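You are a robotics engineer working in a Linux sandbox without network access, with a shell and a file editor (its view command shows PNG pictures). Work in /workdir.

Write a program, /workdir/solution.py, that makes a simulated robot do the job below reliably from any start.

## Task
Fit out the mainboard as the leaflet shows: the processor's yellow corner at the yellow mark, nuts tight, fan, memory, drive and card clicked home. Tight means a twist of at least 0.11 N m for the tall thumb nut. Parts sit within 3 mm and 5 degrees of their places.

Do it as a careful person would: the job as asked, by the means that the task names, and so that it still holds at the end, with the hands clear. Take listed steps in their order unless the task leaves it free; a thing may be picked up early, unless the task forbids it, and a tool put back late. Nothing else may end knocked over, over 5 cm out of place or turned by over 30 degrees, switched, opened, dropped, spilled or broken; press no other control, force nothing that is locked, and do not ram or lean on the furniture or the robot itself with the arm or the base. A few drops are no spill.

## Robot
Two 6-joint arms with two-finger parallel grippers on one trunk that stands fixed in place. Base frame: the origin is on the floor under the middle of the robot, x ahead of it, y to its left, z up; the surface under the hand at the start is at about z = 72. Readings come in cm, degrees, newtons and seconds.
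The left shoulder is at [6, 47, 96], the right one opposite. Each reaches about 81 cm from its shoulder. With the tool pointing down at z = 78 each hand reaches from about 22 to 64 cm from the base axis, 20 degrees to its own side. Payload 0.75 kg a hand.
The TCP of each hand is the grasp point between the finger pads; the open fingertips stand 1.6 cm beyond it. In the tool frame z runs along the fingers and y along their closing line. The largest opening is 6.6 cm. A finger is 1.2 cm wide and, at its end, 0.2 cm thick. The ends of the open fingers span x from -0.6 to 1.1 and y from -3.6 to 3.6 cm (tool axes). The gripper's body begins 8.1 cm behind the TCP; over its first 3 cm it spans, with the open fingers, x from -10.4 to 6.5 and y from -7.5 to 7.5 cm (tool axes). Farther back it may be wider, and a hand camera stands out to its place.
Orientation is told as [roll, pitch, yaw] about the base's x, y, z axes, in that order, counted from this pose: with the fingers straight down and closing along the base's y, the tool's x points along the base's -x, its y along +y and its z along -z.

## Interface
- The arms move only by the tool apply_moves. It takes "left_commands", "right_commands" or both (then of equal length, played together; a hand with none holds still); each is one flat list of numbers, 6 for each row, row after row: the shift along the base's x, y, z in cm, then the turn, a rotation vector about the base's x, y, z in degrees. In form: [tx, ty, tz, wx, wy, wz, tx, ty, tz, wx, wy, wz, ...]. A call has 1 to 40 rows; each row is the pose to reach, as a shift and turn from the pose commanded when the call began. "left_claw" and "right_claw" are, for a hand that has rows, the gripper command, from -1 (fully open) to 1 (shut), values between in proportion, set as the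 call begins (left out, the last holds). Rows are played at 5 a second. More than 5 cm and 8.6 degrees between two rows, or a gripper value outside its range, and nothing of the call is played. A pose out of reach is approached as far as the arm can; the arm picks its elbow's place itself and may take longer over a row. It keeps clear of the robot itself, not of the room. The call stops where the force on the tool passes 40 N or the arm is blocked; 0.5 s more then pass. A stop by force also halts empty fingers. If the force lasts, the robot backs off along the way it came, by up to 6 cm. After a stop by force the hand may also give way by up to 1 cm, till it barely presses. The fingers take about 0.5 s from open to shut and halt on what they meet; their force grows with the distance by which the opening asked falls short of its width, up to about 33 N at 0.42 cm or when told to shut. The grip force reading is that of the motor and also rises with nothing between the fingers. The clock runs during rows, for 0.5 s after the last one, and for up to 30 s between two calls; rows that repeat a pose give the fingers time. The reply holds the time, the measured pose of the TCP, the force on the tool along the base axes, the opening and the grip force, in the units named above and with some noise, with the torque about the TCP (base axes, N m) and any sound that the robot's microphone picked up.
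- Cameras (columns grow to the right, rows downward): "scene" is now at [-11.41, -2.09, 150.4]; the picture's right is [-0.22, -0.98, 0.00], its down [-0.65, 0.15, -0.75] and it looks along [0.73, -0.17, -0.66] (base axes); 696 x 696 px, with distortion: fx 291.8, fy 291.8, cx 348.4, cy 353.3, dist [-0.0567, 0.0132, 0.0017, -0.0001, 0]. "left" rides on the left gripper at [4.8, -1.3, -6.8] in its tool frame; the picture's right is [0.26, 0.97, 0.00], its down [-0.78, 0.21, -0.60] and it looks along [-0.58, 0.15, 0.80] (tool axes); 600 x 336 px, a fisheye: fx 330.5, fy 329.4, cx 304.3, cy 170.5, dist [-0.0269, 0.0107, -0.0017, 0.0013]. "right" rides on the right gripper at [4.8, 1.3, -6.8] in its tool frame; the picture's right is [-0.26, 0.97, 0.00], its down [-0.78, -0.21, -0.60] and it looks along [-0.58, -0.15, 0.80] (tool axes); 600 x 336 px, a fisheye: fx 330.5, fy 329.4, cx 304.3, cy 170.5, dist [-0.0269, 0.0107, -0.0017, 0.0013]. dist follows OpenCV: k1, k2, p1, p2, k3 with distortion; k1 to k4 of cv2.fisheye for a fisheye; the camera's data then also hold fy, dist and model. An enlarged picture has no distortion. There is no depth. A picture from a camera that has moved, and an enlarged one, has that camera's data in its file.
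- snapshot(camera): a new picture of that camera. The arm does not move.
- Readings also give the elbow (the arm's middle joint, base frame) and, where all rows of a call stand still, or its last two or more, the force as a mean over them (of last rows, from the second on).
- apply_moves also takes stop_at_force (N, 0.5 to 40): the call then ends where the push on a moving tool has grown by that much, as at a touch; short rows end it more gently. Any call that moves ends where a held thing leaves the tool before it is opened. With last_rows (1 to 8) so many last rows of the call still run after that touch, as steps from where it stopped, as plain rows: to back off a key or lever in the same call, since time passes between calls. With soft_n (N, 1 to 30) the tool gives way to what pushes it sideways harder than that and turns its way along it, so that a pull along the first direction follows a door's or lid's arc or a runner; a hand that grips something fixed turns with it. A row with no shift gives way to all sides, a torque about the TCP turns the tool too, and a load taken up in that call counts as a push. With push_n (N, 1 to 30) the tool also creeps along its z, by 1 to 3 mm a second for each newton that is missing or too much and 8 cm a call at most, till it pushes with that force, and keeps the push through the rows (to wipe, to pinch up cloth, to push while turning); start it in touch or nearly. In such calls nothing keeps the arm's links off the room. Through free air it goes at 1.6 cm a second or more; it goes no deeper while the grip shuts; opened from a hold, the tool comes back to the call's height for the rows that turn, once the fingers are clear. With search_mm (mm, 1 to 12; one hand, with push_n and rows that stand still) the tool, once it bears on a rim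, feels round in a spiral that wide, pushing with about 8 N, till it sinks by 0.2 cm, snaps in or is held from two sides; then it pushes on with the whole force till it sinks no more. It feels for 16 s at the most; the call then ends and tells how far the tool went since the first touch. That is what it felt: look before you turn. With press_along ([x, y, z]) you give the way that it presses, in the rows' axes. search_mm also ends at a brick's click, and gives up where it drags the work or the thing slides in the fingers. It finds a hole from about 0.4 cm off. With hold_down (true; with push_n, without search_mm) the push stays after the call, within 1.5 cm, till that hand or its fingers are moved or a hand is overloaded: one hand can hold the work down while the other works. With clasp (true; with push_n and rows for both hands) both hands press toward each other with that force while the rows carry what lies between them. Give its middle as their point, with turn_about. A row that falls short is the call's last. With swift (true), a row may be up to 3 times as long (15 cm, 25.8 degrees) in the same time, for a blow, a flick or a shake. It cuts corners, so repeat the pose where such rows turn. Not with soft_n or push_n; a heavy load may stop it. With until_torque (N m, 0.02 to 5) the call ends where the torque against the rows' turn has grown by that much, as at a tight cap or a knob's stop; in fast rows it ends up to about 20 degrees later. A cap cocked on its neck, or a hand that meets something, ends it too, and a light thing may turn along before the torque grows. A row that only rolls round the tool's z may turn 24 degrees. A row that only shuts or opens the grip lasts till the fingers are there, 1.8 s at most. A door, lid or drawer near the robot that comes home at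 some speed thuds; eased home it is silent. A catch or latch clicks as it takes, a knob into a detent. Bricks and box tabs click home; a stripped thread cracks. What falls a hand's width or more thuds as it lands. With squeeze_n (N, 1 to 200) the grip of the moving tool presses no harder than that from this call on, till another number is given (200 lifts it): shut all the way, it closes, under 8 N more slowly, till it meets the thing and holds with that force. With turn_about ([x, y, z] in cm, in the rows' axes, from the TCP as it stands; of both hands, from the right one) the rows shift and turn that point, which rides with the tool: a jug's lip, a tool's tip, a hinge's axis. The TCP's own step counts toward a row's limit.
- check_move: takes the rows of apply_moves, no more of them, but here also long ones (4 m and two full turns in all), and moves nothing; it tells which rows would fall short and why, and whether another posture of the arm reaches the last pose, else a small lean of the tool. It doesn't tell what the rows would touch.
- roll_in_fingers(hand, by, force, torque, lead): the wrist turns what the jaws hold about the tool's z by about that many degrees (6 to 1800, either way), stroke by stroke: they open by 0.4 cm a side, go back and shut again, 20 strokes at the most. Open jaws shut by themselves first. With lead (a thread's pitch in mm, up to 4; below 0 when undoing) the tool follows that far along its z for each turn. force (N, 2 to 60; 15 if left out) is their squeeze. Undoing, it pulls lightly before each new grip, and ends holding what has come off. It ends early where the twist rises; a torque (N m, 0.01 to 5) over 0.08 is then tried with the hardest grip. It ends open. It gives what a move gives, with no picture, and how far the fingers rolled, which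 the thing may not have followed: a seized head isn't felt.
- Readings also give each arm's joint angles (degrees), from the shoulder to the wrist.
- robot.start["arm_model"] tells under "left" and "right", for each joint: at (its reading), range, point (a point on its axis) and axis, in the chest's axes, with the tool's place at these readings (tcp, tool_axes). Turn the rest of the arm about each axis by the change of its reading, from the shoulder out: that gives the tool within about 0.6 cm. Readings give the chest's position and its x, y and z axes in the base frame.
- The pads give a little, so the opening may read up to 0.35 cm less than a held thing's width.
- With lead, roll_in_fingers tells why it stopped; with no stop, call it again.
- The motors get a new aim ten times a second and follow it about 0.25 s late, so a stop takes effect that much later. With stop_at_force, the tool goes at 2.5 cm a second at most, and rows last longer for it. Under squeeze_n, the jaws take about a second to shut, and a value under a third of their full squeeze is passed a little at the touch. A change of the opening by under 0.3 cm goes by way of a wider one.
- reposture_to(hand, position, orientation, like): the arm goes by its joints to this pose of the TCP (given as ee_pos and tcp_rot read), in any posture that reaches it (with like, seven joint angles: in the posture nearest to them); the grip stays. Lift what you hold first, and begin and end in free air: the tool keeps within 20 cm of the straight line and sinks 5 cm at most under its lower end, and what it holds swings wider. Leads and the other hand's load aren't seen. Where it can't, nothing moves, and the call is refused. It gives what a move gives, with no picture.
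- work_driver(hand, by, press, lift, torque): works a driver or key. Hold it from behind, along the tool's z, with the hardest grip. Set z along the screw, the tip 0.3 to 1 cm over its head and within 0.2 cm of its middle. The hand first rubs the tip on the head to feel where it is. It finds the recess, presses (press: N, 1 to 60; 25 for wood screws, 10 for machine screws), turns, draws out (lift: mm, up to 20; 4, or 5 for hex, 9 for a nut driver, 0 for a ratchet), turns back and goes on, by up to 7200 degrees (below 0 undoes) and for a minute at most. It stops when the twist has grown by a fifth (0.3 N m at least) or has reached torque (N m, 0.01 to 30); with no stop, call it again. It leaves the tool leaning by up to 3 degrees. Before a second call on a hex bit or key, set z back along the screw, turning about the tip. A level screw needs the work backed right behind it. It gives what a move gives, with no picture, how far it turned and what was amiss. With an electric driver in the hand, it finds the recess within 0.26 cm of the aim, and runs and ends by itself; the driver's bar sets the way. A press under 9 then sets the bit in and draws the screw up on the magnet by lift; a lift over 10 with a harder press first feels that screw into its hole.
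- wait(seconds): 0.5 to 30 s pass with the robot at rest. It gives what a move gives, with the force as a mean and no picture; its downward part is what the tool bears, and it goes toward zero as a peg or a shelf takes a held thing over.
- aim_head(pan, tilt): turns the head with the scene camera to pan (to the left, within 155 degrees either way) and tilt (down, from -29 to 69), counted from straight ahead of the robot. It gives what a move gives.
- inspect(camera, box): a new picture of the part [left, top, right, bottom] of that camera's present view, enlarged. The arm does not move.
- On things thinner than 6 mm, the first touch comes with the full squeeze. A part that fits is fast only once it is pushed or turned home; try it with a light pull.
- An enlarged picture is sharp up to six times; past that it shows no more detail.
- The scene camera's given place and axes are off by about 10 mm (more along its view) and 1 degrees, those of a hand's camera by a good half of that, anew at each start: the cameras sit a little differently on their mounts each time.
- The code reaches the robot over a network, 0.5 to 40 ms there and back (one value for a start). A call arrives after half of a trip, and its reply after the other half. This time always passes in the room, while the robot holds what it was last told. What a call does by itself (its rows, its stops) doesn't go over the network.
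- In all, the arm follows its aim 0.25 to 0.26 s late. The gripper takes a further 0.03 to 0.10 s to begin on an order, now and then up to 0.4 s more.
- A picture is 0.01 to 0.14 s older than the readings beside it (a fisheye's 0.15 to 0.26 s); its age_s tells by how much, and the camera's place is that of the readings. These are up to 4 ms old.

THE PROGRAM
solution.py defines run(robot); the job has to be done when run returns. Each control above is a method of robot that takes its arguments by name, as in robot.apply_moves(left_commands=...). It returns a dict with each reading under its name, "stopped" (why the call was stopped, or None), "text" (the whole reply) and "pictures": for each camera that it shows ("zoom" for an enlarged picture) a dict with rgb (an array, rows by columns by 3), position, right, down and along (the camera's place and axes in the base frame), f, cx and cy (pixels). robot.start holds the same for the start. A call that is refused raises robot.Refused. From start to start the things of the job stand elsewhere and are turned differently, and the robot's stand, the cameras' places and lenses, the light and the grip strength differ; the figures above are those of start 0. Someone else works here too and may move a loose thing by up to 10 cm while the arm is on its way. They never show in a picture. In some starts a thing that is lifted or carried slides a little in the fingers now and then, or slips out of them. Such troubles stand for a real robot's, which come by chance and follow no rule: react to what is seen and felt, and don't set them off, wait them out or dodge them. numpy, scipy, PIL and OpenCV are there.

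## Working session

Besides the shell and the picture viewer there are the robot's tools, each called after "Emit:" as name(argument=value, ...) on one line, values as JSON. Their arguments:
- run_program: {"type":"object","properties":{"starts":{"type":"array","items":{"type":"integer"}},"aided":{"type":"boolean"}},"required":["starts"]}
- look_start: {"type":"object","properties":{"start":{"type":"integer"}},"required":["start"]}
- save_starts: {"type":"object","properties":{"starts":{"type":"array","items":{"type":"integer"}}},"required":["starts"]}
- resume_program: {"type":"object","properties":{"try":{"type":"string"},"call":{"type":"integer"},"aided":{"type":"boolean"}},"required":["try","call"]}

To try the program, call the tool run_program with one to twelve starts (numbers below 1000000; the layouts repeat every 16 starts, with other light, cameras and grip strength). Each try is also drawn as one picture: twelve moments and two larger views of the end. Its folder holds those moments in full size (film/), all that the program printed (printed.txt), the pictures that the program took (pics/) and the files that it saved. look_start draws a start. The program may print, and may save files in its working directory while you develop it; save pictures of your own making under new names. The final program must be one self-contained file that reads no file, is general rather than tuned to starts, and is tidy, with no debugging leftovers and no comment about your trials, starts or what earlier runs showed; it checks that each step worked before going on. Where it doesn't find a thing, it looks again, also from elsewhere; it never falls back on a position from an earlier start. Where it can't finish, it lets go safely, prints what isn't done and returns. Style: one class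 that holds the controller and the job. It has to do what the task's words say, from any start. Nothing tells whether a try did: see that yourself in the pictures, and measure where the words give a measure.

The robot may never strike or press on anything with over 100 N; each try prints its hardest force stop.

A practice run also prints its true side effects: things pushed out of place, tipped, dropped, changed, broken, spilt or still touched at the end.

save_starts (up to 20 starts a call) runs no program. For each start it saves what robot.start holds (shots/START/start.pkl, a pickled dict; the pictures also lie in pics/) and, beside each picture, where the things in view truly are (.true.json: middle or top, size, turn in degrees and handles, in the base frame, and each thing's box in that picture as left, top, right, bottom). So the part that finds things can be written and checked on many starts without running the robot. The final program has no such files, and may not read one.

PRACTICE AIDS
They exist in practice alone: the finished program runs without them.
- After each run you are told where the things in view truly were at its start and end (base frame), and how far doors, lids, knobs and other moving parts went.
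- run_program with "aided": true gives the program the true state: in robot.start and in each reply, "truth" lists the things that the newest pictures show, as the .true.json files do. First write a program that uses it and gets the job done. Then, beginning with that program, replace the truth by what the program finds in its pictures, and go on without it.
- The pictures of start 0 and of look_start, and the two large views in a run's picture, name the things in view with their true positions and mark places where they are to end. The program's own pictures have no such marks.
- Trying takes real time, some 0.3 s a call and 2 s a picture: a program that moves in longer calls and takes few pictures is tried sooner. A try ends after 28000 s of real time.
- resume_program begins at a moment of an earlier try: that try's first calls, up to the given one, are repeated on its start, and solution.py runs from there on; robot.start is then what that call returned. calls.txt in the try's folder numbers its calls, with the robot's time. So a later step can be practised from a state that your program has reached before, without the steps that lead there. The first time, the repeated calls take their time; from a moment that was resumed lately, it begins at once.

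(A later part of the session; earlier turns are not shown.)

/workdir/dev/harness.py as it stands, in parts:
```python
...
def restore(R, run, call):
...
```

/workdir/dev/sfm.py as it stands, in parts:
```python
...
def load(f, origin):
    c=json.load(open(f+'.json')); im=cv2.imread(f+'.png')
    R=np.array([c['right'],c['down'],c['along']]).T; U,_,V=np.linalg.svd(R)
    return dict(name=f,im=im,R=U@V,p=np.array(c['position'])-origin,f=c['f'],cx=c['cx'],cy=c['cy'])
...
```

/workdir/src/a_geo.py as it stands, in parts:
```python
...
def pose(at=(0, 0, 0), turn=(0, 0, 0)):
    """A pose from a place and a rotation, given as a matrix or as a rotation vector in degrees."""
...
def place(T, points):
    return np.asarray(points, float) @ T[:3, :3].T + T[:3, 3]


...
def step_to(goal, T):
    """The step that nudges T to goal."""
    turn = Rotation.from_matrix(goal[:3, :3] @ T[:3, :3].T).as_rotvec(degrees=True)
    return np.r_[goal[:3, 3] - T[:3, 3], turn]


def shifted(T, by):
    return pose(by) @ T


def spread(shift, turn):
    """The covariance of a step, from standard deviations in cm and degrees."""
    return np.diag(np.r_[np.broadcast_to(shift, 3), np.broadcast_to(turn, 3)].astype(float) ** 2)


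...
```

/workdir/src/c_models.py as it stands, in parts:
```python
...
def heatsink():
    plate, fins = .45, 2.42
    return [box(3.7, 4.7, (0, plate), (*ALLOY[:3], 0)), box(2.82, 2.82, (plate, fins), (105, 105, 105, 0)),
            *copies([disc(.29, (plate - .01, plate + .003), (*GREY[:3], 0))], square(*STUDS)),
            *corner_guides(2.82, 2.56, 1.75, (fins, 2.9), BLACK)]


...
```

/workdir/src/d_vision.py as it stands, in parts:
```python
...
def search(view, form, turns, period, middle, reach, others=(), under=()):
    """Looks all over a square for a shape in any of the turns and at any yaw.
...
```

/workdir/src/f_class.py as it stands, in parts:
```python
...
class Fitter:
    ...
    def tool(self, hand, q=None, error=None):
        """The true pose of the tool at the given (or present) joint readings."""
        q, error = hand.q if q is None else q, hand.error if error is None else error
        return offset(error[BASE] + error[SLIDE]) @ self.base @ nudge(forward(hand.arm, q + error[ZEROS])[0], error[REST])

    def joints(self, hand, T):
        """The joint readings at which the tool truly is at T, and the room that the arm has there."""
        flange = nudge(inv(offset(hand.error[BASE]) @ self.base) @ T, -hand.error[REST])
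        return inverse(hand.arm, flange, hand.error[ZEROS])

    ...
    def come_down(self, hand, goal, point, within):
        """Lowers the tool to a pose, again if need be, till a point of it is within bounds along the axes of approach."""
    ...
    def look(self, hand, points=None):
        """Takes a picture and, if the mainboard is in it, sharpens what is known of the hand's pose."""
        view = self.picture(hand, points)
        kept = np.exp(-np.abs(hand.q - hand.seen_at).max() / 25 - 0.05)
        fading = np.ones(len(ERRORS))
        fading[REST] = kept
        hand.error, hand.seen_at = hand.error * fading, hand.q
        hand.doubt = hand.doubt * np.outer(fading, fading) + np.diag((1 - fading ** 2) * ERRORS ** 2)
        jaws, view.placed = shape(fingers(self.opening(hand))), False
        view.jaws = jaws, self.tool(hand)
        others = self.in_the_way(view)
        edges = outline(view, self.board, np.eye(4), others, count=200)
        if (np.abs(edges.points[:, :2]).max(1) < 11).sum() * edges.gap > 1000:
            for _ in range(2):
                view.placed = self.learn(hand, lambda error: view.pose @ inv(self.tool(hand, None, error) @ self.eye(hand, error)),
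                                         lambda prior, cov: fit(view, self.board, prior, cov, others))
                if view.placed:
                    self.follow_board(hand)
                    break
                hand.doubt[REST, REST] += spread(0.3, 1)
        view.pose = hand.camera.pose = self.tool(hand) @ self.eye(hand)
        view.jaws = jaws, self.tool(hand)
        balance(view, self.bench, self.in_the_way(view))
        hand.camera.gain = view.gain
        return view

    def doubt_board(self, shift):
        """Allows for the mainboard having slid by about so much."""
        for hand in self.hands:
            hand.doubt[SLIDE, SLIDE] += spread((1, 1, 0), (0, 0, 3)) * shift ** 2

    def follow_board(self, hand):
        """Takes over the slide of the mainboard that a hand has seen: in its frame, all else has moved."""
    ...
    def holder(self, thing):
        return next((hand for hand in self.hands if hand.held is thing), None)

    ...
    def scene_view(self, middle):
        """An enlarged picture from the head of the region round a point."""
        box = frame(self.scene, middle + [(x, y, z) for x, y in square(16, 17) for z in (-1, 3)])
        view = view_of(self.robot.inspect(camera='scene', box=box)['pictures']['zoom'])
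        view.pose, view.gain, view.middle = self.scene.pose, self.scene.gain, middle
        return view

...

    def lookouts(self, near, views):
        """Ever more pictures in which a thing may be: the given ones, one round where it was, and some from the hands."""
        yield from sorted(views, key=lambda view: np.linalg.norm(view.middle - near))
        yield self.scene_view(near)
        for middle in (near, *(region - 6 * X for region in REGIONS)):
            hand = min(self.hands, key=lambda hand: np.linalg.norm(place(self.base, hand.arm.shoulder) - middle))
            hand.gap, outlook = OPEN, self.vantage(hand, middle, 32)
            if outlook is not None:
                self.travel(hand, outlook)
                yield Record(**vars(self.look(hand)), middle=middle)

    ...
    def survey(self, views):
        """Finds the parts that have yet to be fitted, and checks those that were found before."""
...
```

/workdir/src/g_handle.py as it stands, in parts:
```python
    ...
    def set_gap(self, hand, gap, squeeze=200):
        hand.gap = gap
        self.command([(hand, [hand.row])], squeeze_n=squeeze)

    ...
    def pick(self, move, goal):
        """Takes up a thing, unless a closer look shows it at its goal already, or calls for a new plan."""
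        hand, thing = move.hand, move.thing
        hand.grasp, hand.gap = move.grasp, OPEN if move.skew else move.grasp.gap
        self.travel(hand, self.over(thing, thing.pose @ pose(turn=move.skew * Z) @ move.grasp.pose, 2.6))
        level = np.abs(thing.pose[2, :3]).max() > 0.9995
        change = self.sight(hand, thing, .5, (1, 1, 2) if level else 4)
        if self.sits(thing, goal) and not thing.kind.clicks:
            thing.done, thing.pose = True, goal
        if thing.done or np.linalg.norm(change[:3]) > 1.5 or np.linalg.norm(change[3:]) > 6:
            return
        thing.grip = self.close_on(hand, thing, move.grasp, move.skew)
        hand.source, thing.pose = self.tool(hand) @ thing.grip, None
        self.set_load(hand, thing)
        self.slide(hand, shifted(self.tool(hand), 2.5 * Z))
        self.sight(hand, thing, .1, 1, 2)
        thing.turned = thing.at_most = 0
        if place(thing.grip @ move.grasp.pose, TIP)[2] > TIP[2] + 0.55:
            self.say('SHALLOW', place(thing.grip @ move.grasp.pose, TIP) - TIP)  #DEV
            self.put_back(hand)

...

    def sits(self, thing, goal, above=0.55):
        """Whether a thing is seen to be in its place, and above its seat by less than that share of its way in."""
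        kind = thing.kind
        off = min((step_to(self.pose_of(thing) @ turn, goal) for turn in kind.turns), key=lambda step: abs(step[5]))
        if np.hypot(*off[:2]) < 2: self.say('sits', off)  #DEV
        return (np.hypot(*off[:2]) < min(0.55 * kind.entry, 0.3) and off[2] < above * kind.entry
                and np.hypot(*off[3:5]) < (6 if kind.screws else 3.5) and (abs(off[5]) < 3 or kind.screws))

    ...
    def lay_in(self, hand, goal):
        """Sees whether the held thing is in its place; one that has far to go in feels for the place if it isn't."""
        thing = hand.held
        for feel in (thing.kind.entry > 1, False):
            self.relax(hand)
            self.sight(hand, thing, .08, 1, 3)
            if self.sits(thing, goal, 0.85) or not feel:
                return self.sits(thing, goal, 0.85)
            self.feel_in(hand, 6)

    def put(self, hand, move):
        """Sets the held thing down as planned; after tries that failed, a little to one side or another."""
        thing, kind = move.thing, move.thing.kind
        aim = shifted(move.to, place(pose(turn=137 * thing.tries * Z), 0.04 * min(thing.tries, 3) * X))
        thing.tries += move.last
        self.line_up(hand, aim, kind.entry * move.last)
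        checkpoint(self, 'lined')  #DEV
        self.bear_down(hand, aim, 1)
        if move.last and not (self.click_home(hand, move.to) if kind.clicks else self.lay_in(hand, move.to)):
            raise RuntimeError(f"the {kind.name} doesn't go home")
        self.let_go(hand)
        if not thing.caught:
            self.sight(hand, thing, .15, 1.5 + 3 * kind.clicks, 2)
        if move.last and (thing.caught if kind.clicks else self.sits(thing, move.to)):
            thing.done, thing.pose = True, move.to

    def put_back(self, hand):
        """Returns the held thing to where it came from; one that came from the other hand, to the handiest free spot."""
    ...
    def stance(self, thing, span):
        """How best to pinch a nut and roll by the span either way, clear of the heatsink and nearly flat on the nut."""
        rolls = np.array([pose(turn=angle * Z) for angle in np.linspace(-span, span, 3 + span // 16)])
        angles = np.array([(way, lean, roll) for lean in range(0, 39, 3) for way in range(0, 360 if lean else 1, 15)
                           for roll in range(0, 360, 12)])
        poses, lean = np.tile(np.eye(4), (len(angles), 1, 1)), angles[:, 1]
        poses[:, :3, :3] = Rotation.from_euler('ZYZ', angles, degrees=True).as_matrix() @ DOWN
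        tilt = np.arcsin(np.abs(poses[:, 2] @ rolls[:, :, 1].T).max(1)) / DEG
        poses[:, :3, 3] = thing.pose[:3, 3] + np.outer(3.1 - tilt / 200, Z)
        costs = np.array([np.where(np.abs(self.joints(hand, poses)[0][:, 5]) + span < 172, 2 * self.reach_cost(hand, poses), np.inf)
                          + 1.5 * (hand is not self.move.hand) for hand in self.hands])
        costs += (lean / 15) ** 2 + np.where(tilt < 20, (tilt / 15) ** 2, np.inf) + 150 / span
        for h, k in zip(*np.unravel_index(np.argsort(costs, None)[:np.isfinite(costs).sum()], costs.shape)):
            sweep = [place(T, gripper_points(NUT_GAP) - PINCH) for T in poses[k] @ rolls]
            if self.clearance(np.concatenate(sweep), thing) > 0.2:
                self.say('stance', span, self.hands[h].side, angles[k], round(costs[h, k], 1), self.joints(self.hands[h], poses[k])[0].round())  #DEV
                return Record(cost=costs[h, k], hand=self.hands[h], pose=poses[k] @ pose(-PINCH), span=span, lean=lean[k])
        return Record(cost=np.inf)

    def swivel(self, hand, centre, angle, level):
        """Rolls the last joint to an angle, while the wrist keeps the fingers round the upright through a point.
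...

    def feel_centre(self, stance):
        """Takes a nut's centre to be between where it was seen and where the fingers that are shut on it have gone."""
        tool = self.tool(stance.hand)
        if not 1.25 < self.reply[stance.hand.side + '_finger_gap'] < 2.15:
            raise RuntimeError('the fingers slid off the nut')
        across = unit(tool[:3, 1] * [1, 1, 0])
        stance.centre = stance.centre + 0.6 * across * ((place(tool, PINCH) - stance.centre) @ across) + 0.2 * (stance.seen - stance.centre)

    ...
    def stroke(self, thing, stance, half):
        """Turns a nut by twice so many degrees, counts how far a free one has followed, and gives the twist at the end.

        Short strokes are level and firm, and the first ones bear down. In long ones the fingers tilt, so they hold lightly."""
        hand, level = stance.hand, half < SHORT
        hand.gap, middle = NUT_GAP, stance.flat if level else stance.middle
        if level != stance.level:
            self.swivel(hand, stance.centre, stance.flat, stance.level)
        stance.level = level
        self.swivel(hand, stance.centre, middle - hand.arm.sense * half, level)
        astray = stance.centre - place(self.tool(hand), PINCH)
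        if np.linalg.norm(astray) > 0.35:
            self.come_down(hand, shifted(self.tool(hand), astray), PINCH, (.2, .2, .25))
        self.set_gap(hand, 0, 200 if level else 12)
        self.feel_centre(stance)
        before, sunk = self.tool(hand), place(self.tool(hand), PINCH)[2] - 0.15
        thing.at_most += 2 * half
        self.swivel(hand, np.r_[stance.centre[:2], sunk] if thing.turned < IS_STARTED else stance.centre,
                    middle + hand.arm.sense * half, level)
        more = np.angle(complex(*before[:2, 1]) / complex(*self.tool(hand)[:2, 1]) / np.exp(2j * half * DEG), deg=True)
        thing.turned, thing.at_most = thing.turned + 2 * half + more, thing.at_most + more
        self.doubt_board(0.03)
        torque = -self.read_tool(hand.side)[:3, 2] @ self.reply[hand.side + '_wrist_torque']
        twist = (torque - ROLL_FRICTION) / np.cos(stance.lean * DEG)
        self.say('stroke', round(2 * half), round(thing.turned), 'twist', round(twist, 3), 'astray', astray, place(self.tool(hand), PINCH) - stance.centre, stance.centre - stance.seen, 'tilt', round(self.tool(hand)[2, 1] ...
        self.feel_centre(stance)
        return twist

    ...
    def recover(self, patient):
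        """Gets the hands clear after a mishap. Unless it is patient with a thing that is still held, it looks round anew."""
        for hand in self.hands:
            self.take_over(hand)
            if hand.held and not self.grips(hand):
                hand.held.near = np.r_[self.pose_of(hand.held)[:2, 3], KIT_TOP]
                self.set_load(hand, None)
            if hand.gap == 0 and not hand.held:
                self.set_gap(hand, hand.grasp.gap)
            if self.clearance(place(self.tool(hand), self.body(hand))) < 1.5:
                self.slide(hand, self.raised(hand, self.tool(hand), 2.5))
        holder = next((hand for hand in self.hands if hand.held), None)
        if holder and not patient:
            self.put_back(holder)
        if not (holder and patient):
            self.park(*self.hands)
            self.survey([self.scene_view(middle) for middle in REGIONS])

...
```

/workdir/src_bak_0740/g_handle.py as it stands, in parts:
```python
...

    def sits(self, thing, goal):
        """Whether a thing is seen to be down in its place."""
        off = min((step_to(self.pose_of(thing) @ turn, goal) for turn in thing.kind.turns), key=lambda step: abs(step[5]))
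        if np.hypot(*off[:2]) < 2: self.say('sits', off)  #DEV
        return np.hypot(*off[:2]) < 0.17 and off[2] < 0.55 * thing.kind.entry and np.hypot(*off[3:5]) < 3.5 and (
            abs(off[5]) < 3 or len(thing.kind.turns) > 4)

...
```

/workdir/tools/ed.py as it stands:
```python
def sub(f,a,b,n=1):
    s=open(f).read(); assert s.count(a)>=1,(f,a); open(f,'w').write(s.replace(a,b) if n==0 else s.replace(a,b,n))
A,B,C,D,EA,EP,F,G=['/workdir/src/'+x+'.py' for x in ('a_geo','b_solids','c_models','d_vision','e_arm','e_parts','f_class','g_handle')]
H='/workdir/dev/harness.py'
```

View /workdir/view/a.png

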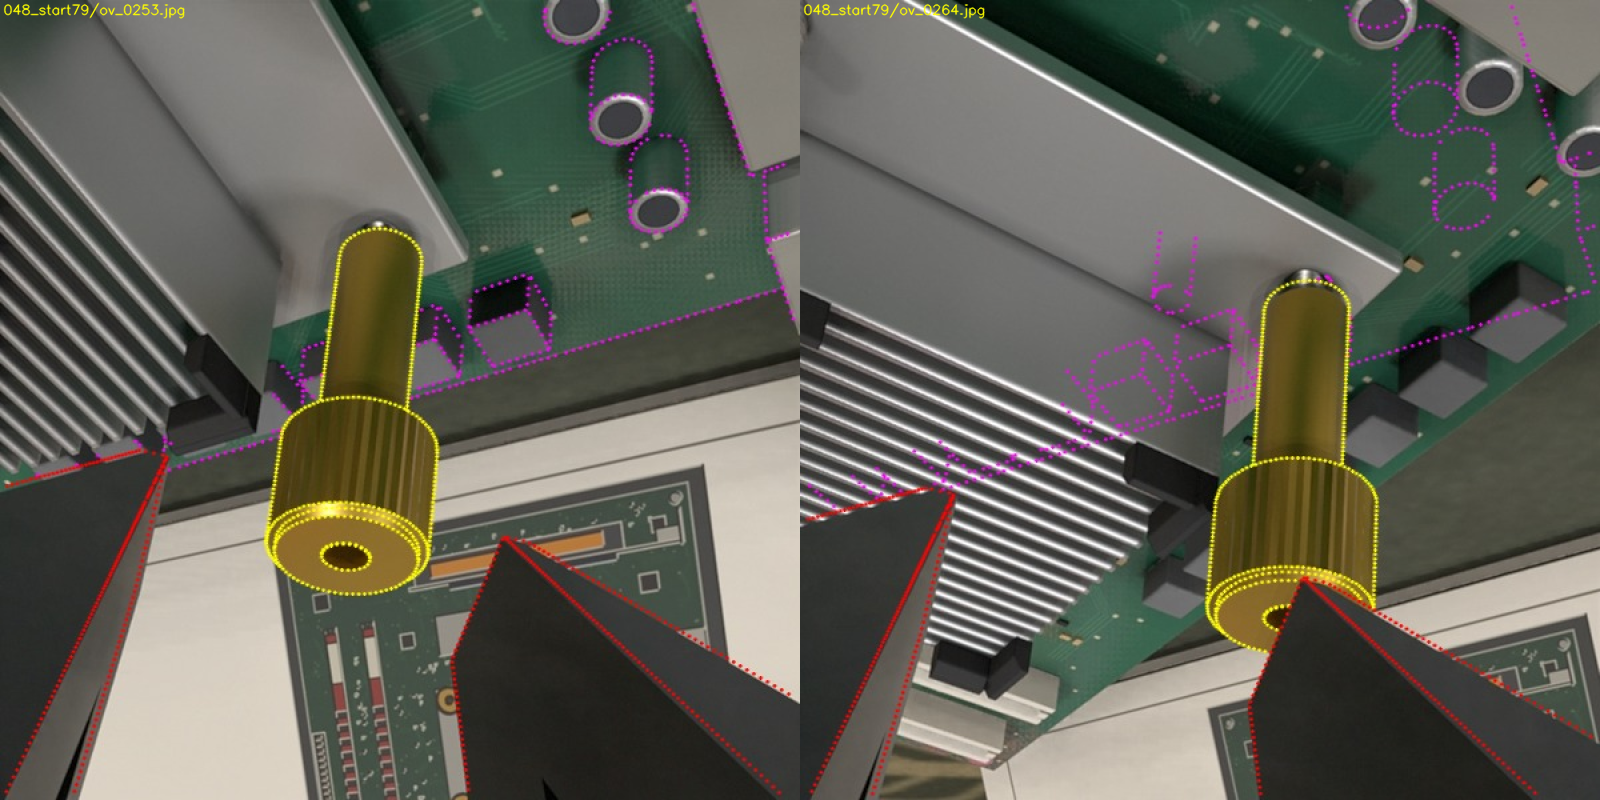

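```bash
cd /workdir; grep -h "learn 0\.[0-4]" runs/04[0-7]*/log.txt runs/048_start{35,44,37}/log.txt -B1 -A2 | cut -c1-150 | head -60; for s in 35 44; do grep -v "    follow" runs/048_start$s/log.txt | grep "PLAN\|HEARD\|checkpoint [a-kmn-r]\|checkpoint st\|SLID\|SHALL\|apply_moves\|AGAIN" | cut -c1-150; done
```

```text
[515 1038s]     follow 0 22 miss [-0.35 -0.27  0.23] dq [ 0.51 -0.6   0.69 -0.16 -0.52 -0.14] [ 1. -1. -1.  1.  1.  1.] lag [-1.49 -0.11  0.03  0.15  
[516 1038s] learn 0.41 737 [-0.49  0.36 -0.07  0.44 -0.19  0.67]
[516 1038s] learn 0.49 784 [-0.26  0.46 -0.03 -0.15 -1.11  1.73]
[516 1038s] sight nut False [(0.69, 0.13), (0.39, 0.07)] 378 [-0.45  0.43  0.    0.39 -0.04 -1.33]
[516 1038s] MISHAP the nut is off its stud
[20 54s] checkpoint processor
[20 54s] PLAN processor left 2.3 pitch 15 0 skew 0.0 True []
[52 106s] checkpoint heatsink
[52 106s] PLAN heatsink left 2.5 pitch -15 0 skew 0.0 True []
[73 152s] checkpoint nut
[73 152s] PLAN nut left 1.3 pitch 5 0 skew 0.0 True []
[75 160s] PLAN nut left 1.3 pitch 5 0 skew 0.0 True []
[77 165s] PLAN nut left 1.4 pitch -10 0 skew 0.0 True []
[185 340s] SLID [-0.03 -0.02 -0.    0.   -0.   -0.11] [-0.02 -0.08 -0.    0.   -0.   -0.09]
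[226 418s] checkpoint nut
[226 418s] PLAN nut left 2.9 pitch -25 0 skew 0.0 True []
[228 425s] PLAN nut left 2.9 pitch -25 0 skew 0.0 True []
[271 503s] SLID [ 0.09 -0.05  0.    0.    0.    0.17] [ 0.06 -0.12 -0.    0.   -0.    0.02]
[283 519s] SLID [-0.01 -0.05  0.    0.    0.    0.14] [ 0.03 -0.14 -0.    0.   -0.    0.09]
[297 539s] SLID [-0.06  0.    0.    0.    0.   -0.17] [-0.05 -0.11 -0.    0.   -0.   -0.17]
[309 556s] SLID [-0.04 -0.02  0.    0.    0.   -0.18] [-0.08 -0.1  -0.    0.   -0.   -0.3 ]
[334 596s] SLID [-0.04 -0.   -0.   -0.    0.   -0.17] [-0.1  -0.05 -0.    0.   -0.   -0.4 ]
[336 599s] SLID [ 0.01  0.   -0.    0.    0.    0.14] [-0.09 -0.05 -0.    0.   -0.   -0.26]
[360 646s] SLID [-0.07  0.01 -0.   -0.   -0.   -0.14] [-0.16 -0.   -0.    0.   -0.   -0.39]
[362 649s] SLID [ 0.08  0.01 -0.   -0.   -0.    0.16] [-0.08  0.01 -0.    0.   -0.   -0.23]
[386 696s] SLID [-0.01  0.02 -0.    0.    0.   -0.27] [-0.12 -0.01 -0.    0.   -0.   -0.47]
[386 696s] checkpoint nut
[386 696s] PLAN nut left 1.3 pitch -10 0 skew 0.0 True []
[389 708s] PLAN nut left 1.1 pitch 5 0 skew 0.0 True []
[391 716s] PLAN nut left 0.9 pitch 5 0 skew 0.0 True []
[428 778s] SLID [-0.06  0.04 -0.    0.   -0.    0.12] [-0.09 -0.03 -0.    0.   -0.   -0.23]
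[477 851s] SLID [-0.06  0.07 -0.   -0.   -0.    0.17] [-0.16  0.05 -0.    0.   -0.   -0.07]
[529 949s] SLID [ 0.   -0.14  0.   -0.   -0.    0.14] [-0.11 -0.13 -0.    0.   -0.   -0.12]
[544 976s] checkpoint nut
[544 976s] PLAN nut left 4.4 pitch -25 0 skew 0.0 True []
[560 1008s] SLID [ 0.02 -0.    0.    0.   -0.    0.11] [-0.1  -0.06 -0.    0.   -0.   -0.03]
[693 1246s] checkpoint fan
[693 1246s] PLAN fan left 2.0 pitch 10 0 skew 0.0 True []
[704 1269s] SLID [ 0.04  0.06  0.    0.    0.   -0.13] [ 0.   -0.08 -0.    0.   -0.   -0.18]
[709 1279s] apply_moves ['heard: snap']
[709 1279s] HEARD fan True
[712 1283s] checkpoint stick
[712 1283s] PLAN stick right 0.7 pitch -5 0 skew 0.0 True []
[731 1324s] apply_moves ['heard: snap']
[731 1324s] HEARD stick True
[734 1329s] checkpoint stick
[734 1329s] PLAN stick right 1.3 pitch 0 0 skew 0.0 True []
[748 1358s] apply_moves ['heard: snap']
[748 1358s] HEARD stick True
[751 1363s] checkpoint drive
[751 1363s] PLAN drive right 0.8 pitch 5 0 skew 0.0 True []
[768 1394s] apply_moves ['heard: snap']
[768 1394s] HEARD drive True
[771 1399s] checkpoint card
[771 1399s] PLAN card right 0.6 pitch 0 0 skew 0.0 True []
[791 1448s] apply_moves ['the right tool went since the first touch: [-0.08, -0.34, -0.33]', 'heard: snap', 'stopped in row 3 (right hand): it sank an
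[791 1448s] HEARD card True
[20 51s] checkpoint processor
[20 51s] PLAN processor right 1.6 pitch 5 0 skew 0.0 True []
[47 102s] checkpoint heatsink
[47 102s] PLAN heatsink left 7.0 pitch 5 0 skew 0.0 False []
[66 146s] PLAN heatsink right 2.7 pitch 20 0 skew 0.0 True []
[89 193s] checkpoint nut
[89 193s] PLAN nut right 4.0 pitch 5 0 skew 0.0 True []
[147 286s] SLID [ 0.11 -0.01  0.   -0.   -0.    0.16] [ 0.13 -0.09 -0.    0.    0.    0.15]
[202 383s] SLID [-0.13 -0.08 -0.   -0.   -0.   -0.05] [-0.11 -0.17 -0.    0.   -0.   -0.06]
[215 408s] SLID [ 0.19  0.06  0.   -0.   -0.    0.06] [ 0.11 -0.08 -0.    0.   -0.   -0.02]
[228 433s] SLID [ 0.1   0.05  0.   -0.   -0.    0.08] [ 0.15 -0.1  -0.    0.   -0.    0.03]
[242 460s] SLID [-0.1  -0.    0.    0.   -0.   -0.04] [ 0.08 -0.15 -0.    0.   -0.    0.07]
[242 460s] checkpoint nut
[242 460s] PLAN nut right 5.0 pitch -35 0 skew 0.0 True []
[290 538s] SLID [ 0.12  0.04  0.    0.   -0.   -0.  ] [ 0.16 -0.01 -0.    0.   -0.   -0.05]
[314 570s] SLID [-0.09  0.02 -0.   -0.   -0.   -0.13] [ 0.03 -0.   -0.    0.   -0.   -0.22]
[341 622s] SLID [-0.03 -0.02 -0.   -0.   -0.    0.1 ] [ 0.02 -0.05 -0.    0.   -0.   -0.05]
[369 675s] SLID [-0.  -0.  -0.   0.  -0.   0.1] [ 0.02 -0.08 -0.    0.   -0.    0.02]
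[380 697s] SLID [ 0.06  0.02 -0.   -0.    0.    0.28] [ 0.08 -0.07 -0.    0.   -0.    0.3 ]
[382 700s] SLID [-0.07 -0.02  0.    0.   -0.   -0.23] [ 0.02 -0.08 -0.    0.   -0.    0.07]
[393 723s] SLID [ 0.05  0.02 -0.    0.   -0.   -0.14] [ 0.07 -0.06 -0.    0.   -0.   -0.07]
[393 723s] checkpoint nut
[393 723s] PLAN nut left 4.7 pitch -30 0 skew 0.0 True []
[434 804s] SLID [ 0.04  0.05 -0.   -0.   -0.   -0.42] [ 0.09 -0.02 -0.    0.    0.   -0.5 ]
[436 807s] SLID [-0.01 -0.02  0.    0.    0.    0.2 ] [ 0.08 -0.04 -0.    0.    0.   -0.3 ]
[446 820s] SLID [-0.    0.03 -0.   -0.   -0.   -0.28] [ 0.08 -0.01 -0.    0.    0.   -0.58]
[448 823s] SLID [-0.01 -0.02  0.    0.    0.    0.17] [ 0.06 -0.03 -0.    0.    0.   -0.41]
[458 836s] SLID [ 0.03  0.03 -0.   -0.   -0.   -0.26] [ 0.1  -0.   -0.    0.   -0.   -0.67]
[460 839s] SLID [-0.02 -0.02  0.    0.    0.    0.13] [ 0.08 -0.02 -0.    0.   -0.   -0.54]
[470 852s] SLID [ 0.01  0.02 -0.   -0.   -0.   -0.21] [ 0.09 -0.   -0.    0.   -0.   -0.75]
[472 855s] SLID [-0.01 -0.02  0.    0.    0.    0.18] [ 0.09 -0.02 -0.    0.   -0.   -0.57]
[483 876s] SLID [-0.01  0.02 -0.   -0.   -0.   -0.21] [ 0.08 -0.01 -0.    0.   -0.   -0.78]
[485 879s] SLID [-0.05 -0.04  0.    0.    0.    0.18] [ 0.03 -0.05 -0.    0.   -0.   -0.59]
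[496 901s] SLID [ 0.05  0.04 -0.   -0.   -0.   -0.24] [ 0.07 -0.01 -0.    0.   -0.   -0.84]
[498 904s] SLID [ 0.01 -0.03  0.    0.   -0.    0.18] [ 0.08 -0.04 -0.    0.   -0.   -0.65]
[509 926s] SLID [-0.01  0.09 -0.   -0.   -0.   -0.13] [ 0.08  0.05 -0.    0.   -0.   -0.78]
[511 928s] SLID [-0.03 -0.05  0.    0.    0.    0.12] [ 0.05 -0.   -0.    0.   -0.   -0.67]
[548 1000s] SLID [ 0.07  0.1  -0.   -0.   -0.   -0.19] [ 0.14  0.09 -0.    0.   -0.   -0.76]
[548 1000s] checkpoint nut
[548 1000s] PLAN nut left 6.4 pitch 5 0 skew 0.0 False []
[568 1037s] PLAN nut right 0.7 pitch 0 0 skew 0.0 True []
[571 1049s] SLID [-0.05 -0.07 -0.   -0.    0.    0.34] [ 0.09  0.03 -0.   -0.   -0.   -0.43]
[579 1064s] SLID [ 0.07  0.01  0.   -0.    0.    0.19] [ 0.16  0.04 -0.   -0.   -0.   -0.24]
[601 1092s] SLID [ 0.04 -0.04  0.    0.    0.    0.15] [ 0.22 -0.04 -0.   -0.   -0.   -0.16]
[613 1108s] SLID [0.18 0.02 0.   0.   0.   0.08] [ 0.35 -0.01 -0.   -0.   -0.   -0.12]
[625 1124s] SLID [ 0.01 -0.03  0.    0.    0.    0.17] [ 0.27 -0.04 -0.   -0.   -0.    0.01]
[637 1140s] SLID [0.19 0.05 0.   0.   0.   0.1 ] [ 0.45  0.03 -0.   -0.   -0.    0.08]
[639 1143s] SLID [-0.11 -0.03  0.    0.    0.   -0.07] [ 0.34 -0.   -0.   -0.    0.    0.01]
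[652 1168s] SLID [0.1  0.01 0.   0.   0.   0.24] [ 0.44  0.01 -0.   -0.    0.    0.24]
[654 1171s] SLID [-0.1  -0.01  0.    0.    0.   -0.14] [ 0.34  0.   -0.    0.    0.    0.1 ]
[665 1193s] SLID [ 0.14 -0.01  0.    0.    0.   -0.03] [ 0.48 -0.01 -0.    0.    0.    0.08]
[667 1196s] SLID [-0.11 -0.02  0.    0.    0.    0.01] [ 0.37 -0.03 -0.    0.    0.    0.09]
[678 1217s] SLID [0.08 0.02 0.   0.   0.   0.15] [ 0.46 -0.01 -0.    0.    0.    0.24]
[680 1220s] SLID [-0.12 -0.01  0.    0.    0.   -0.13] [ 0.34 -0.02 -0.    0.    0.    0.11]
[692 1243s] SLID [ 0.02 -0.11  0.    0.    0.    0.07] [ 0.36 -0.13 -0.    0.    0.    0.18]
[720 1295s] checkpoint fan
[720 1295s] PLAN fan right 3.3 pitch 20 0 skew 0.0 True []
[739 1341s] apply_moves ['heard: snap']
[739 1341s] HEARD fan True
[742 1345s] checkpoint stick
[742 1345s] PLAN stick right 1.0 pitch 0 0 skew 0.0 True []
[762 1383s] apply_moves ['heard: snap']
[762 1383s] HEARD stick True
[765 1387s] checkpoint stick
[765 1387s] PLAN stick right 1.9 pitch -5 0 skew 0.0 True []
[779 1415s] apply_moves ['heard: snap']
[779 1415s] HEARD stick True
[782 1420s] checkpoint drive
[782 1420s] PLAN drive right 1.3 pitch -5 0 skew 0.0 True []
[784 1425s] PLAN drive right 1.9 pitch 10 0 skew 0.0 True []
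[806 1464s] apply_moves ['heard: snap']
[806 1464s] HEARD drive True
[809 1469s] checkpoint card
[809 1469s] PLAN card right 0.6 pitch 0 0 skew 0.0 True []
[827 1504s] apply_moves ['heard: snap']
[827 1504s] HEARD card True
```

```bash
cd /workdir; grep -v "    follow" runs/048_start35/log.txt | grep "^\[7[3-9] \|^\[8[0-3] \|^\[22[6-9] \|^\[38[6-9] \|^\[39[0-3] " | cut -c1-170; grep -v "    follow" runs/048_start44/log.txt | grep "^\[78[2-6] " | cut -c1-170;  grep -v "    follow" runs/048_start35/log.txt | grep "^\[78[5-9] \|^\[79" | cut -c1-250; grep -h "stance 161\|stance 60\|stance 40\|stance 28" runs/048_start{35,44}/log.txt | awk '{print $4,$5,$6,$7,$8,$9,$10}' | uniq | awk '!s[$1 $2 $3 $4 $5]++' | head -50
```

```text
[73 152s] learn 0.8 4324 [-0.02  0.01  0.06  0.1   0.04 -0.15]
[73 152s] sight heatsink True [(0.66, 0.24), (0.69, 0.26)] 1237 [ 0.07  0.02 -0.04  0.54  0.12 -0.14]
[73 152s] sits [ 0.06 -0.12 -0.12 -0.42  0.36  0.27]
[73 152s] checkpoint nut
[73 152s] PLAN nut left 1.3 pitch 5 0 skew 0.0 True []
[75 160s] learn 0.73 1688 [ 0.03 -0.09  0.09 -0.59 -0.13 -0.25]
[75 160s] sight nut True [(0.67, 0.11), (0.72, 0.17)] 181 [  1.01   0.52  -0.42   7.32 -13.63   2.96]
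[75 160s] PLAN nut left 1.3 pitch 5 0 skew 0.0 True []
[77 165s] sight nut False [(0.73, 0.27), (0.83, 0.38)] 189 [  0.99  -0.05  -0.43  -0.85 -13.5    3.6 ]
[77 165s] PLAN nut left 1.4 pitch -10 0 skew 0.0 True []
[79 173s] sight nut False [(0.76, 0.35), (0.76, 0.35)] 244 [-0.07  0.01 -0.07 -0.09 -0.14 -0.11]
[81 176s] sight nut False [(0.58, 0.22), (0.58, 0.23)] 400 [-0.03 -0.08  0.15 -0.1   0.22 -1.25]
[82 178s] at grasp [ 0.14 -0.06  0.13 -0.06 -0.36 -0.01]
[83 179s] gap 1.47 22.9
[226 418s] learn 0.78 2070 [-0.07  0.05 -0.01  0.21  0.16 -0.07]
[226 418s] sight nut True [(0.67, 0.27), (0.67, 0.28)] 423 [ 0.   -0.02 -0.03  0.45  0.13  0.17]
[226 418s] nut is at [ 0.   -0.02  0.05] 1774.0849919736527
[226 418s] screw 1774 1774 []
[226 418s] checkpoint nut
[226 418s] PLAN nut left 2.9 pitch -25 0 skew 0.0 True []
[228 425s] learn 0.67 1838 [-0.1   0.04 -0.05  0.16  0.   -0.01]
[228 425s] sight nut True [(0.63, 0.2), (0.7, 0.24)] 233 [-1.01 -0.51  0.3  -7.08 11.74  3.92]
[228 425s] PLAN nut left 2.9 pitch -25 0 skew 0.0 True []
[386 696s] learn 0.76 1680 [-0.02 -0.02 -0.01 -0.    0.11  0.33]
[386 696s] SLID [-0.01  0.02 -0.    0.    0.   -0.27] [-0.12 -0.01 -0.    0.   -0.   -0.47]
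[386 696s] sight nut True [(0.73, 0.16), (0.73, 0.17)] 360 [ 0.    0.02 -0.13  0.06 -0.21 -0.29]
[386 696s] nut is at [ 0.    0.02 -0.05] 1782.5880205165688
[386 696s] screw 1783 1783 []
[386 696s] checkpoint nut
[386 696s] PLAN nut left 1.3 pitch -10 0 skew 0.0 True []
[389 708s] sight nut False [(0.58, 0.11), (0.58, 0.11)] 249 [-0.7  -0.13  0.59 -1.82  7.75  0.22]
[389 708s] PLAN nut left 1.1 pitch 5 0 skew 0.0 True []
[391 716s] sight nut False [(0.63, 0.1), (0.63, 0.09)] 219 [-0.32  0.18 -0.47  2.63  6.07  0.33]
[391 716s] PLAN nut left 0.9 pitch 5 0 skew 0.0 True []
[393 720s] sight nut False [(0.7, 0.18), (0.71, 0.17)] 225 [-0.04 -0.02  0.1  -0.25 -0.43  0.43]
[782 1420s] checkpoint drive
[782 1420s] PLAN drive right 1.3 pitch -5 0 skew 0.0 True []
[784 1425s] sight drive False [(0.7, 0.21), (0.84, 0.32)] 117 [ 0.33  0.9  -1.    5.46 -4.49  0.03]
[784 1425s] PLAN drive right 1.9 pitch 10 0 skew 0.0 True []
[786 1429s] sight drive False [(0.66, 0.12), (0.7, 0.13)] 145 [ 0.02 -0.54  0.28 -0.19  2.2   1.1 ]
[79 173s] sight nut False [(0.76, 0.35), (0.76, 0.35)] 244 [-0.07  0.01 -0.07 -0.09 -0.14 -0.11]
[788 1434s] settled [ 0.05  0.02 -0.12  0.02 -0.07  0.16]
[788 1434s] checkpoint lined
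[789 1436s] down 1 [-0.14 -0.26 -0.42 -0.64  0.34 -0.1 ] [0.2, -2.4, 6.7]
[790 1438s] down 8 [-0.01 -0.09 -0.17 -0.43  0.06  0.31] [-3.9, -4.1, 13.6]
[791 1448s] apply_moves ['the right tool went since the first touch: [-0.08, -0.34, -0.33]', 'heard: snap', 'stopped in row 3 (right hand): it sank and bears again, or is held from two sides; the commanded pose is now the measured one']
[791 1448s] HEARD card True
[792 1448s] took over [ 0.03 -0.   -0.   -0.09 -0.    0.  ]
[793 1450s] down 15 [-0.01  0.   -0.01 -0.05  0.13  0.05] [4.6, 7.5, 11.6]
161 left [120 9 204] 2.8 [49.
60 left [135 9 180] 4.3 [50.
40 left [135 9 180] 5.4 [50.
28 left [135 9 180] 6.9 [50.
161 right [225 6 180] 3.8 [46.
60 right [225 6 180] 5.4 [46.
40 right [225 6 180] 6.6 [46.
28 right [225 9 180] 8.1 [46.
28 right [225 6 180] 6.6 [46.
40 right [225 9 180] 5.1 [46.
161 left [120 3 180] 1.7 [
60 left [120 3 180] 3.2 [
40 left [120 3 180] 4.5 [
28 left [120 3 180] 6.1 [
161 left [135 3 180] 1.7 [54.
161 right [225 3 180] 3.1 [50.
60 right [225 3 180] 4.6 [50.
40 right [225 3 180] 5.9 [50.
28 right [225 3 180] 7.5 [50.
161 right [ 0 0 48] 1.4
60 right [ 0 0 108] 3.0
40 right [ 0 0 48] 4.3
28 right [240 3 180] 5.8 [
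40 right [0 0 0] 4.2 [42.
60 right [0 0 0] 2.8 [35.
28 right [0 0 0] 5.6 [35.
28 right [ 0 0 12] 5.6
```

```bash
cd /workdir; cat > /tmp/e3.py <<'P'
exec(open('/workdir/tools/ed.py').read())
# processor: let it drop in
sub(G,'''    def sits(self, thing, goal, above=0.55):
        """Whether a thing is seen to be in its place, and above its seat by less than that share of its way in."""
        kind = thing.kind
''','''    def sits(self, thing, goal):
        """Whether a thing is seen to be in its place; or, while it is held, so nearly that it will drop in."""
        kind, held = thing.kind, self.holder(thing) is not None
''')
sub(G,'''        return (np.hypot(*off[:2]) < min(0.55 * kind.entry, 0.3) and off[2] < above * kind.entry
                and np.hypot(*off[3:5]) < (6 if kind.screws else 3.5) and (abs(off[5]) < 3 or kind.screws))''','''        above = max(0.85 * kind.entry, 0.38) if held else 0.55 * kind.entry
        return (np.hypot(*off[:2]) < min(0.55 * kind.entry + 0.03 * held, 0.3) and off[2] < above
                and np.hypot(*off[3:5]) < (6 if kind.screws or held else 3.5) and (abs(off[5]) < 3 or kind.screws))''')
sub(G,'self.sits(thing, goal, 0.85)','self.sits(thing, goal)',0)
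sub(G,'''        thing.tries += move.last
        self.line_up''','''        if self.joints(hand, aim @ inv(thing.grip))[1] < 1:
            return self.put_back(hand)
        thing.tries += move.last
        self.line_up''')
sub(G,'''"""Sets the held thing down as planned; after tries that failed, a little to one side or another."""''',
'''"""Sets the held thing down as planned, if its grip allows; after tries that failed, a little to one side or another."""''')
# higher pinch
sub(G,'3.1 - tilt / 200','3.42 - tilt / 200')
sub(G,'''thing) > 0.2:
                self.say('stance\'''','''thing) > 0.45:
                self.say('stance\'''')
sub(G,'''        self.swivel(hand, stance.centre, middle - hand.arm.sense * half, level)
        astray = stance.centre - place(self.tool(hand), PINCH)
        if np.linalg.norm(astray) > 0.35:
            self.come_down(hand, shifted(self.tool(hand), astray), PINCH, (.2, .2, .25))
''','''        self.keep_centre(stance)
        self.swivel(hand, stance.centre, middle - hand.arm.sense * half, level)
        astray = stance.centre - place(self.tool(hand), PINCH)  #DEV
        self.keep_centre(stance)
''')
sub(G,'''    def feel_centre(self, stance):''','''    def keep_centre(self, stance):
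        """Brings the fingers back round a nut if they have strayed from it, or have sunk toward the heatsink."""
        hand = stance.hand
        astray = stance.centre - place(self.tool(hand), PINCH)
        if np.linalg.norm(astray) > 0.35 and (hand.gap and stance.opened or astray[2] > 0.35):
            self.set_gap(hand, NUT_GAP)
            self.come_down(hand, shifted(self.tool(hand), astray), PINCH, (.2, .2, .25))

    def feel_centre(self, stance):''')
sub(G,'''        if np.linalg.norm(astray) > 0.35 and (hand.gap and stance.opened or astray[2] > 0.35):
            self.set_gap(hand, NUT_GAP)
''','''        if np.linalg.norm(astray * axes) > 0.35:
            self.set_gap(hand, NUT_GAP)
''')
sub(G,'def keep_centre(self, stance):','def keep_centre(self, stance, axes):')
sub(G,'''if they have strayed from it, or have sunk toward the heatsink."""''','''if they have strayed from it along the given axes."""''')
sub(G,'''        self.keep_centre(stance)
        self.swivel''','''        self.keep_centre(stance, Z)
        self.swivel''')
sub(G,'''        self.keep_centre(stance)
''','''        self.keep_centre(stance, X + Y + Z)
''')
# a board that has moved
sub(F,'''                hand.doubt[REST, REST] += spread(0.3, 1)
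''','''                hand.doubt[REST, REST] += spread(0.3, 1)
            if self.move and not view.placed:
                raise RuntimeError("the mainboard isn't where it was")
''')
sub(F,'''    def lookouts(self, near, views):''','''    def find_board_again(self, view):
        """Follows the mainboard if a picture from the head shows that it has been pushed away."""
        found = search(view, self.board, [0 * Z], 360, view.middle, 14)
        if found.score > 0.1:
            ray = found.pose[:3, 3] - view.pose[:3, 3]
            guess = pose(found.pose[:3, 3] - ray * found.pose[2, 3] / ray[2], step_to(found.pose, np.eye(4))[5] * Z)
            found = fit(view, self.board, guess, spread((.5, .5, .01), (.01, .01, 2)))
            slide = step_to(inv(found.pose), np.eye(4)) * [1, 1, 0, 0, 0, 1]
            self.say('board again', found.support, slide)  #DEV
            if found.support > 0.5 and np.linalg.norm(slide / [1, 1, 1, 1, 1, 4]) > 0.7:
                self.left.error[SLIDE] = slide
                self.follow_board(self.left)
                self.doubt_board(0.3)
                return True

    def look_round(self):
        """Finds the mainboard and the loose parts anew from the head."""
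        views = [self.scene_view(middle) for middle in REGIONS]
        if self.find_board_again(views[0]):
            for view in views:
                view.pose = self.scene.pose
        self.survey(views)

    def lookouts(self, near, views):''')
sub(G,'''            self.survey([self.scene_view(middle) for middle in REGIONS])''','''            self.look_round()''')
P
python /tmp/e3.py; export OMP_NUM_THREADS=1 OPENBLAS_NUM_THREADS=1; cat > dev/t76.py <<'P'
exec(open('/workdir/dev/harness.py').read())
def pic(f): c=json.load(open(f[:-4]+'.json')); c['rgb']=cv2.imread(f)[...,::-1]; return c
os.chdir('/tmp')
class R: 
    def say(s,*a): print(*a,flush=True)
R=R()
for run,st,ks in (('048_start79',164,(6,9)),('045_start63',105,(-4,))):
  Zs=[p for p in sorted(glob.glob(f'/workdir/runs/{run}/pics/*zoom.png'))]
  sc=[p for p in Zs if np.linalg.norm(np.array(json.load(open(p[:-4]+'.json'))['position'])[2]-150)<8]
  for k in ks:
    f=restore(R,run,st); Zs=sc[k:k+3]; print(Zs)
    R.inspect=lambda camera,box: dict(pictures={'zoom':pic(Zs.pop(0))})
    f.move.thing.done=False
    t0=time.time(); f.look_round(); print(time.time()-t0, step_to(inv(f.base),np.eye(4)), f.move.thing.pose[:3,3])
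P
timeout 300 python dev/t76.py
```

```text
['/workdir/runs/048_start79/pics/307_zoom.png', '/workdir/runs/048_start79/pics/308_zoom.png', '/workdir/runs/048_start79/pics/309_zoom.png']
board again 0.7405925520243072 [ -3.57   3.5   -0.     0.     0.   -30.03]
SLID [ -3.57   3.5   -0.     0.     0.   -30.03] [ -3.6    3.48   0.     0.    -0.   -30.06]
check nut 0.47
check nut 0.47
check nut 0.44
check nut 0.28
check fan 0.37
check stick 0.24
check stick 0.25
check drive 0.37
check card 0.27
6.835513114929199 [49.51 -5.33 72.   -0.    0.   29.55] [5.61 5.33 4.93]
['/workdir/runs/048_start79/pics/359_zoom.png', '/workdir/runs/048_start79/pics/360_zoom.png', '/workdir/runs/048_start79/pics/361_zoom.png']
board again 0.7399477661029809 [ -3.58   3.5   -0.     0.     0.   -30.02]
SLID [ -3.58   3.5   -0.     0.     0.   -30.02] [ -3.6    3.48   0.     0.    -0.   -30.05]
check nut 0.49
check nut 0.47
check nut 0.44
check nut 0.28
check fan 0.37
check stick 0.24
check stick 0.25
check drive 0.37
check card 0.27
6.857237815856934 [49.52 -5.33 72.   -0.    0.   29.54] [5.62 5.33 4.93]
['/workdir/runs/045_start63/pics/235_zoom.png', '/workdir/runs/045_start63/pics/236_zoom.png', '/workdir/runs/045_start63/pics/237_zoom.png']
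board again 0.7513473913117665 [ 0.03  0.04 -0.    0.    0.    0.06]
check nut 0.47
check nut 0.0
check nut 0.3
check nut 0.28
check fan 0.33
check stick 0.32
check stick 0.33
check drive 0.4
check card 0.3
search nut [-3.   0.   1.2] 1 0 0.0
search nut [-3.   0.   1.2] 1 12 0.06
search nut [-3.   0.   1.2] 1 0 0.0
search nut [-3.   0.   1.2] 1 12 0.42
found [5.2  5.37 5.3 ] [ 126.91    0.93 -126.92]
13.26834225654602 [45.87 -0.59 72.    0.   -0.    1.83] [5.2  5.37 5.3 ]
```

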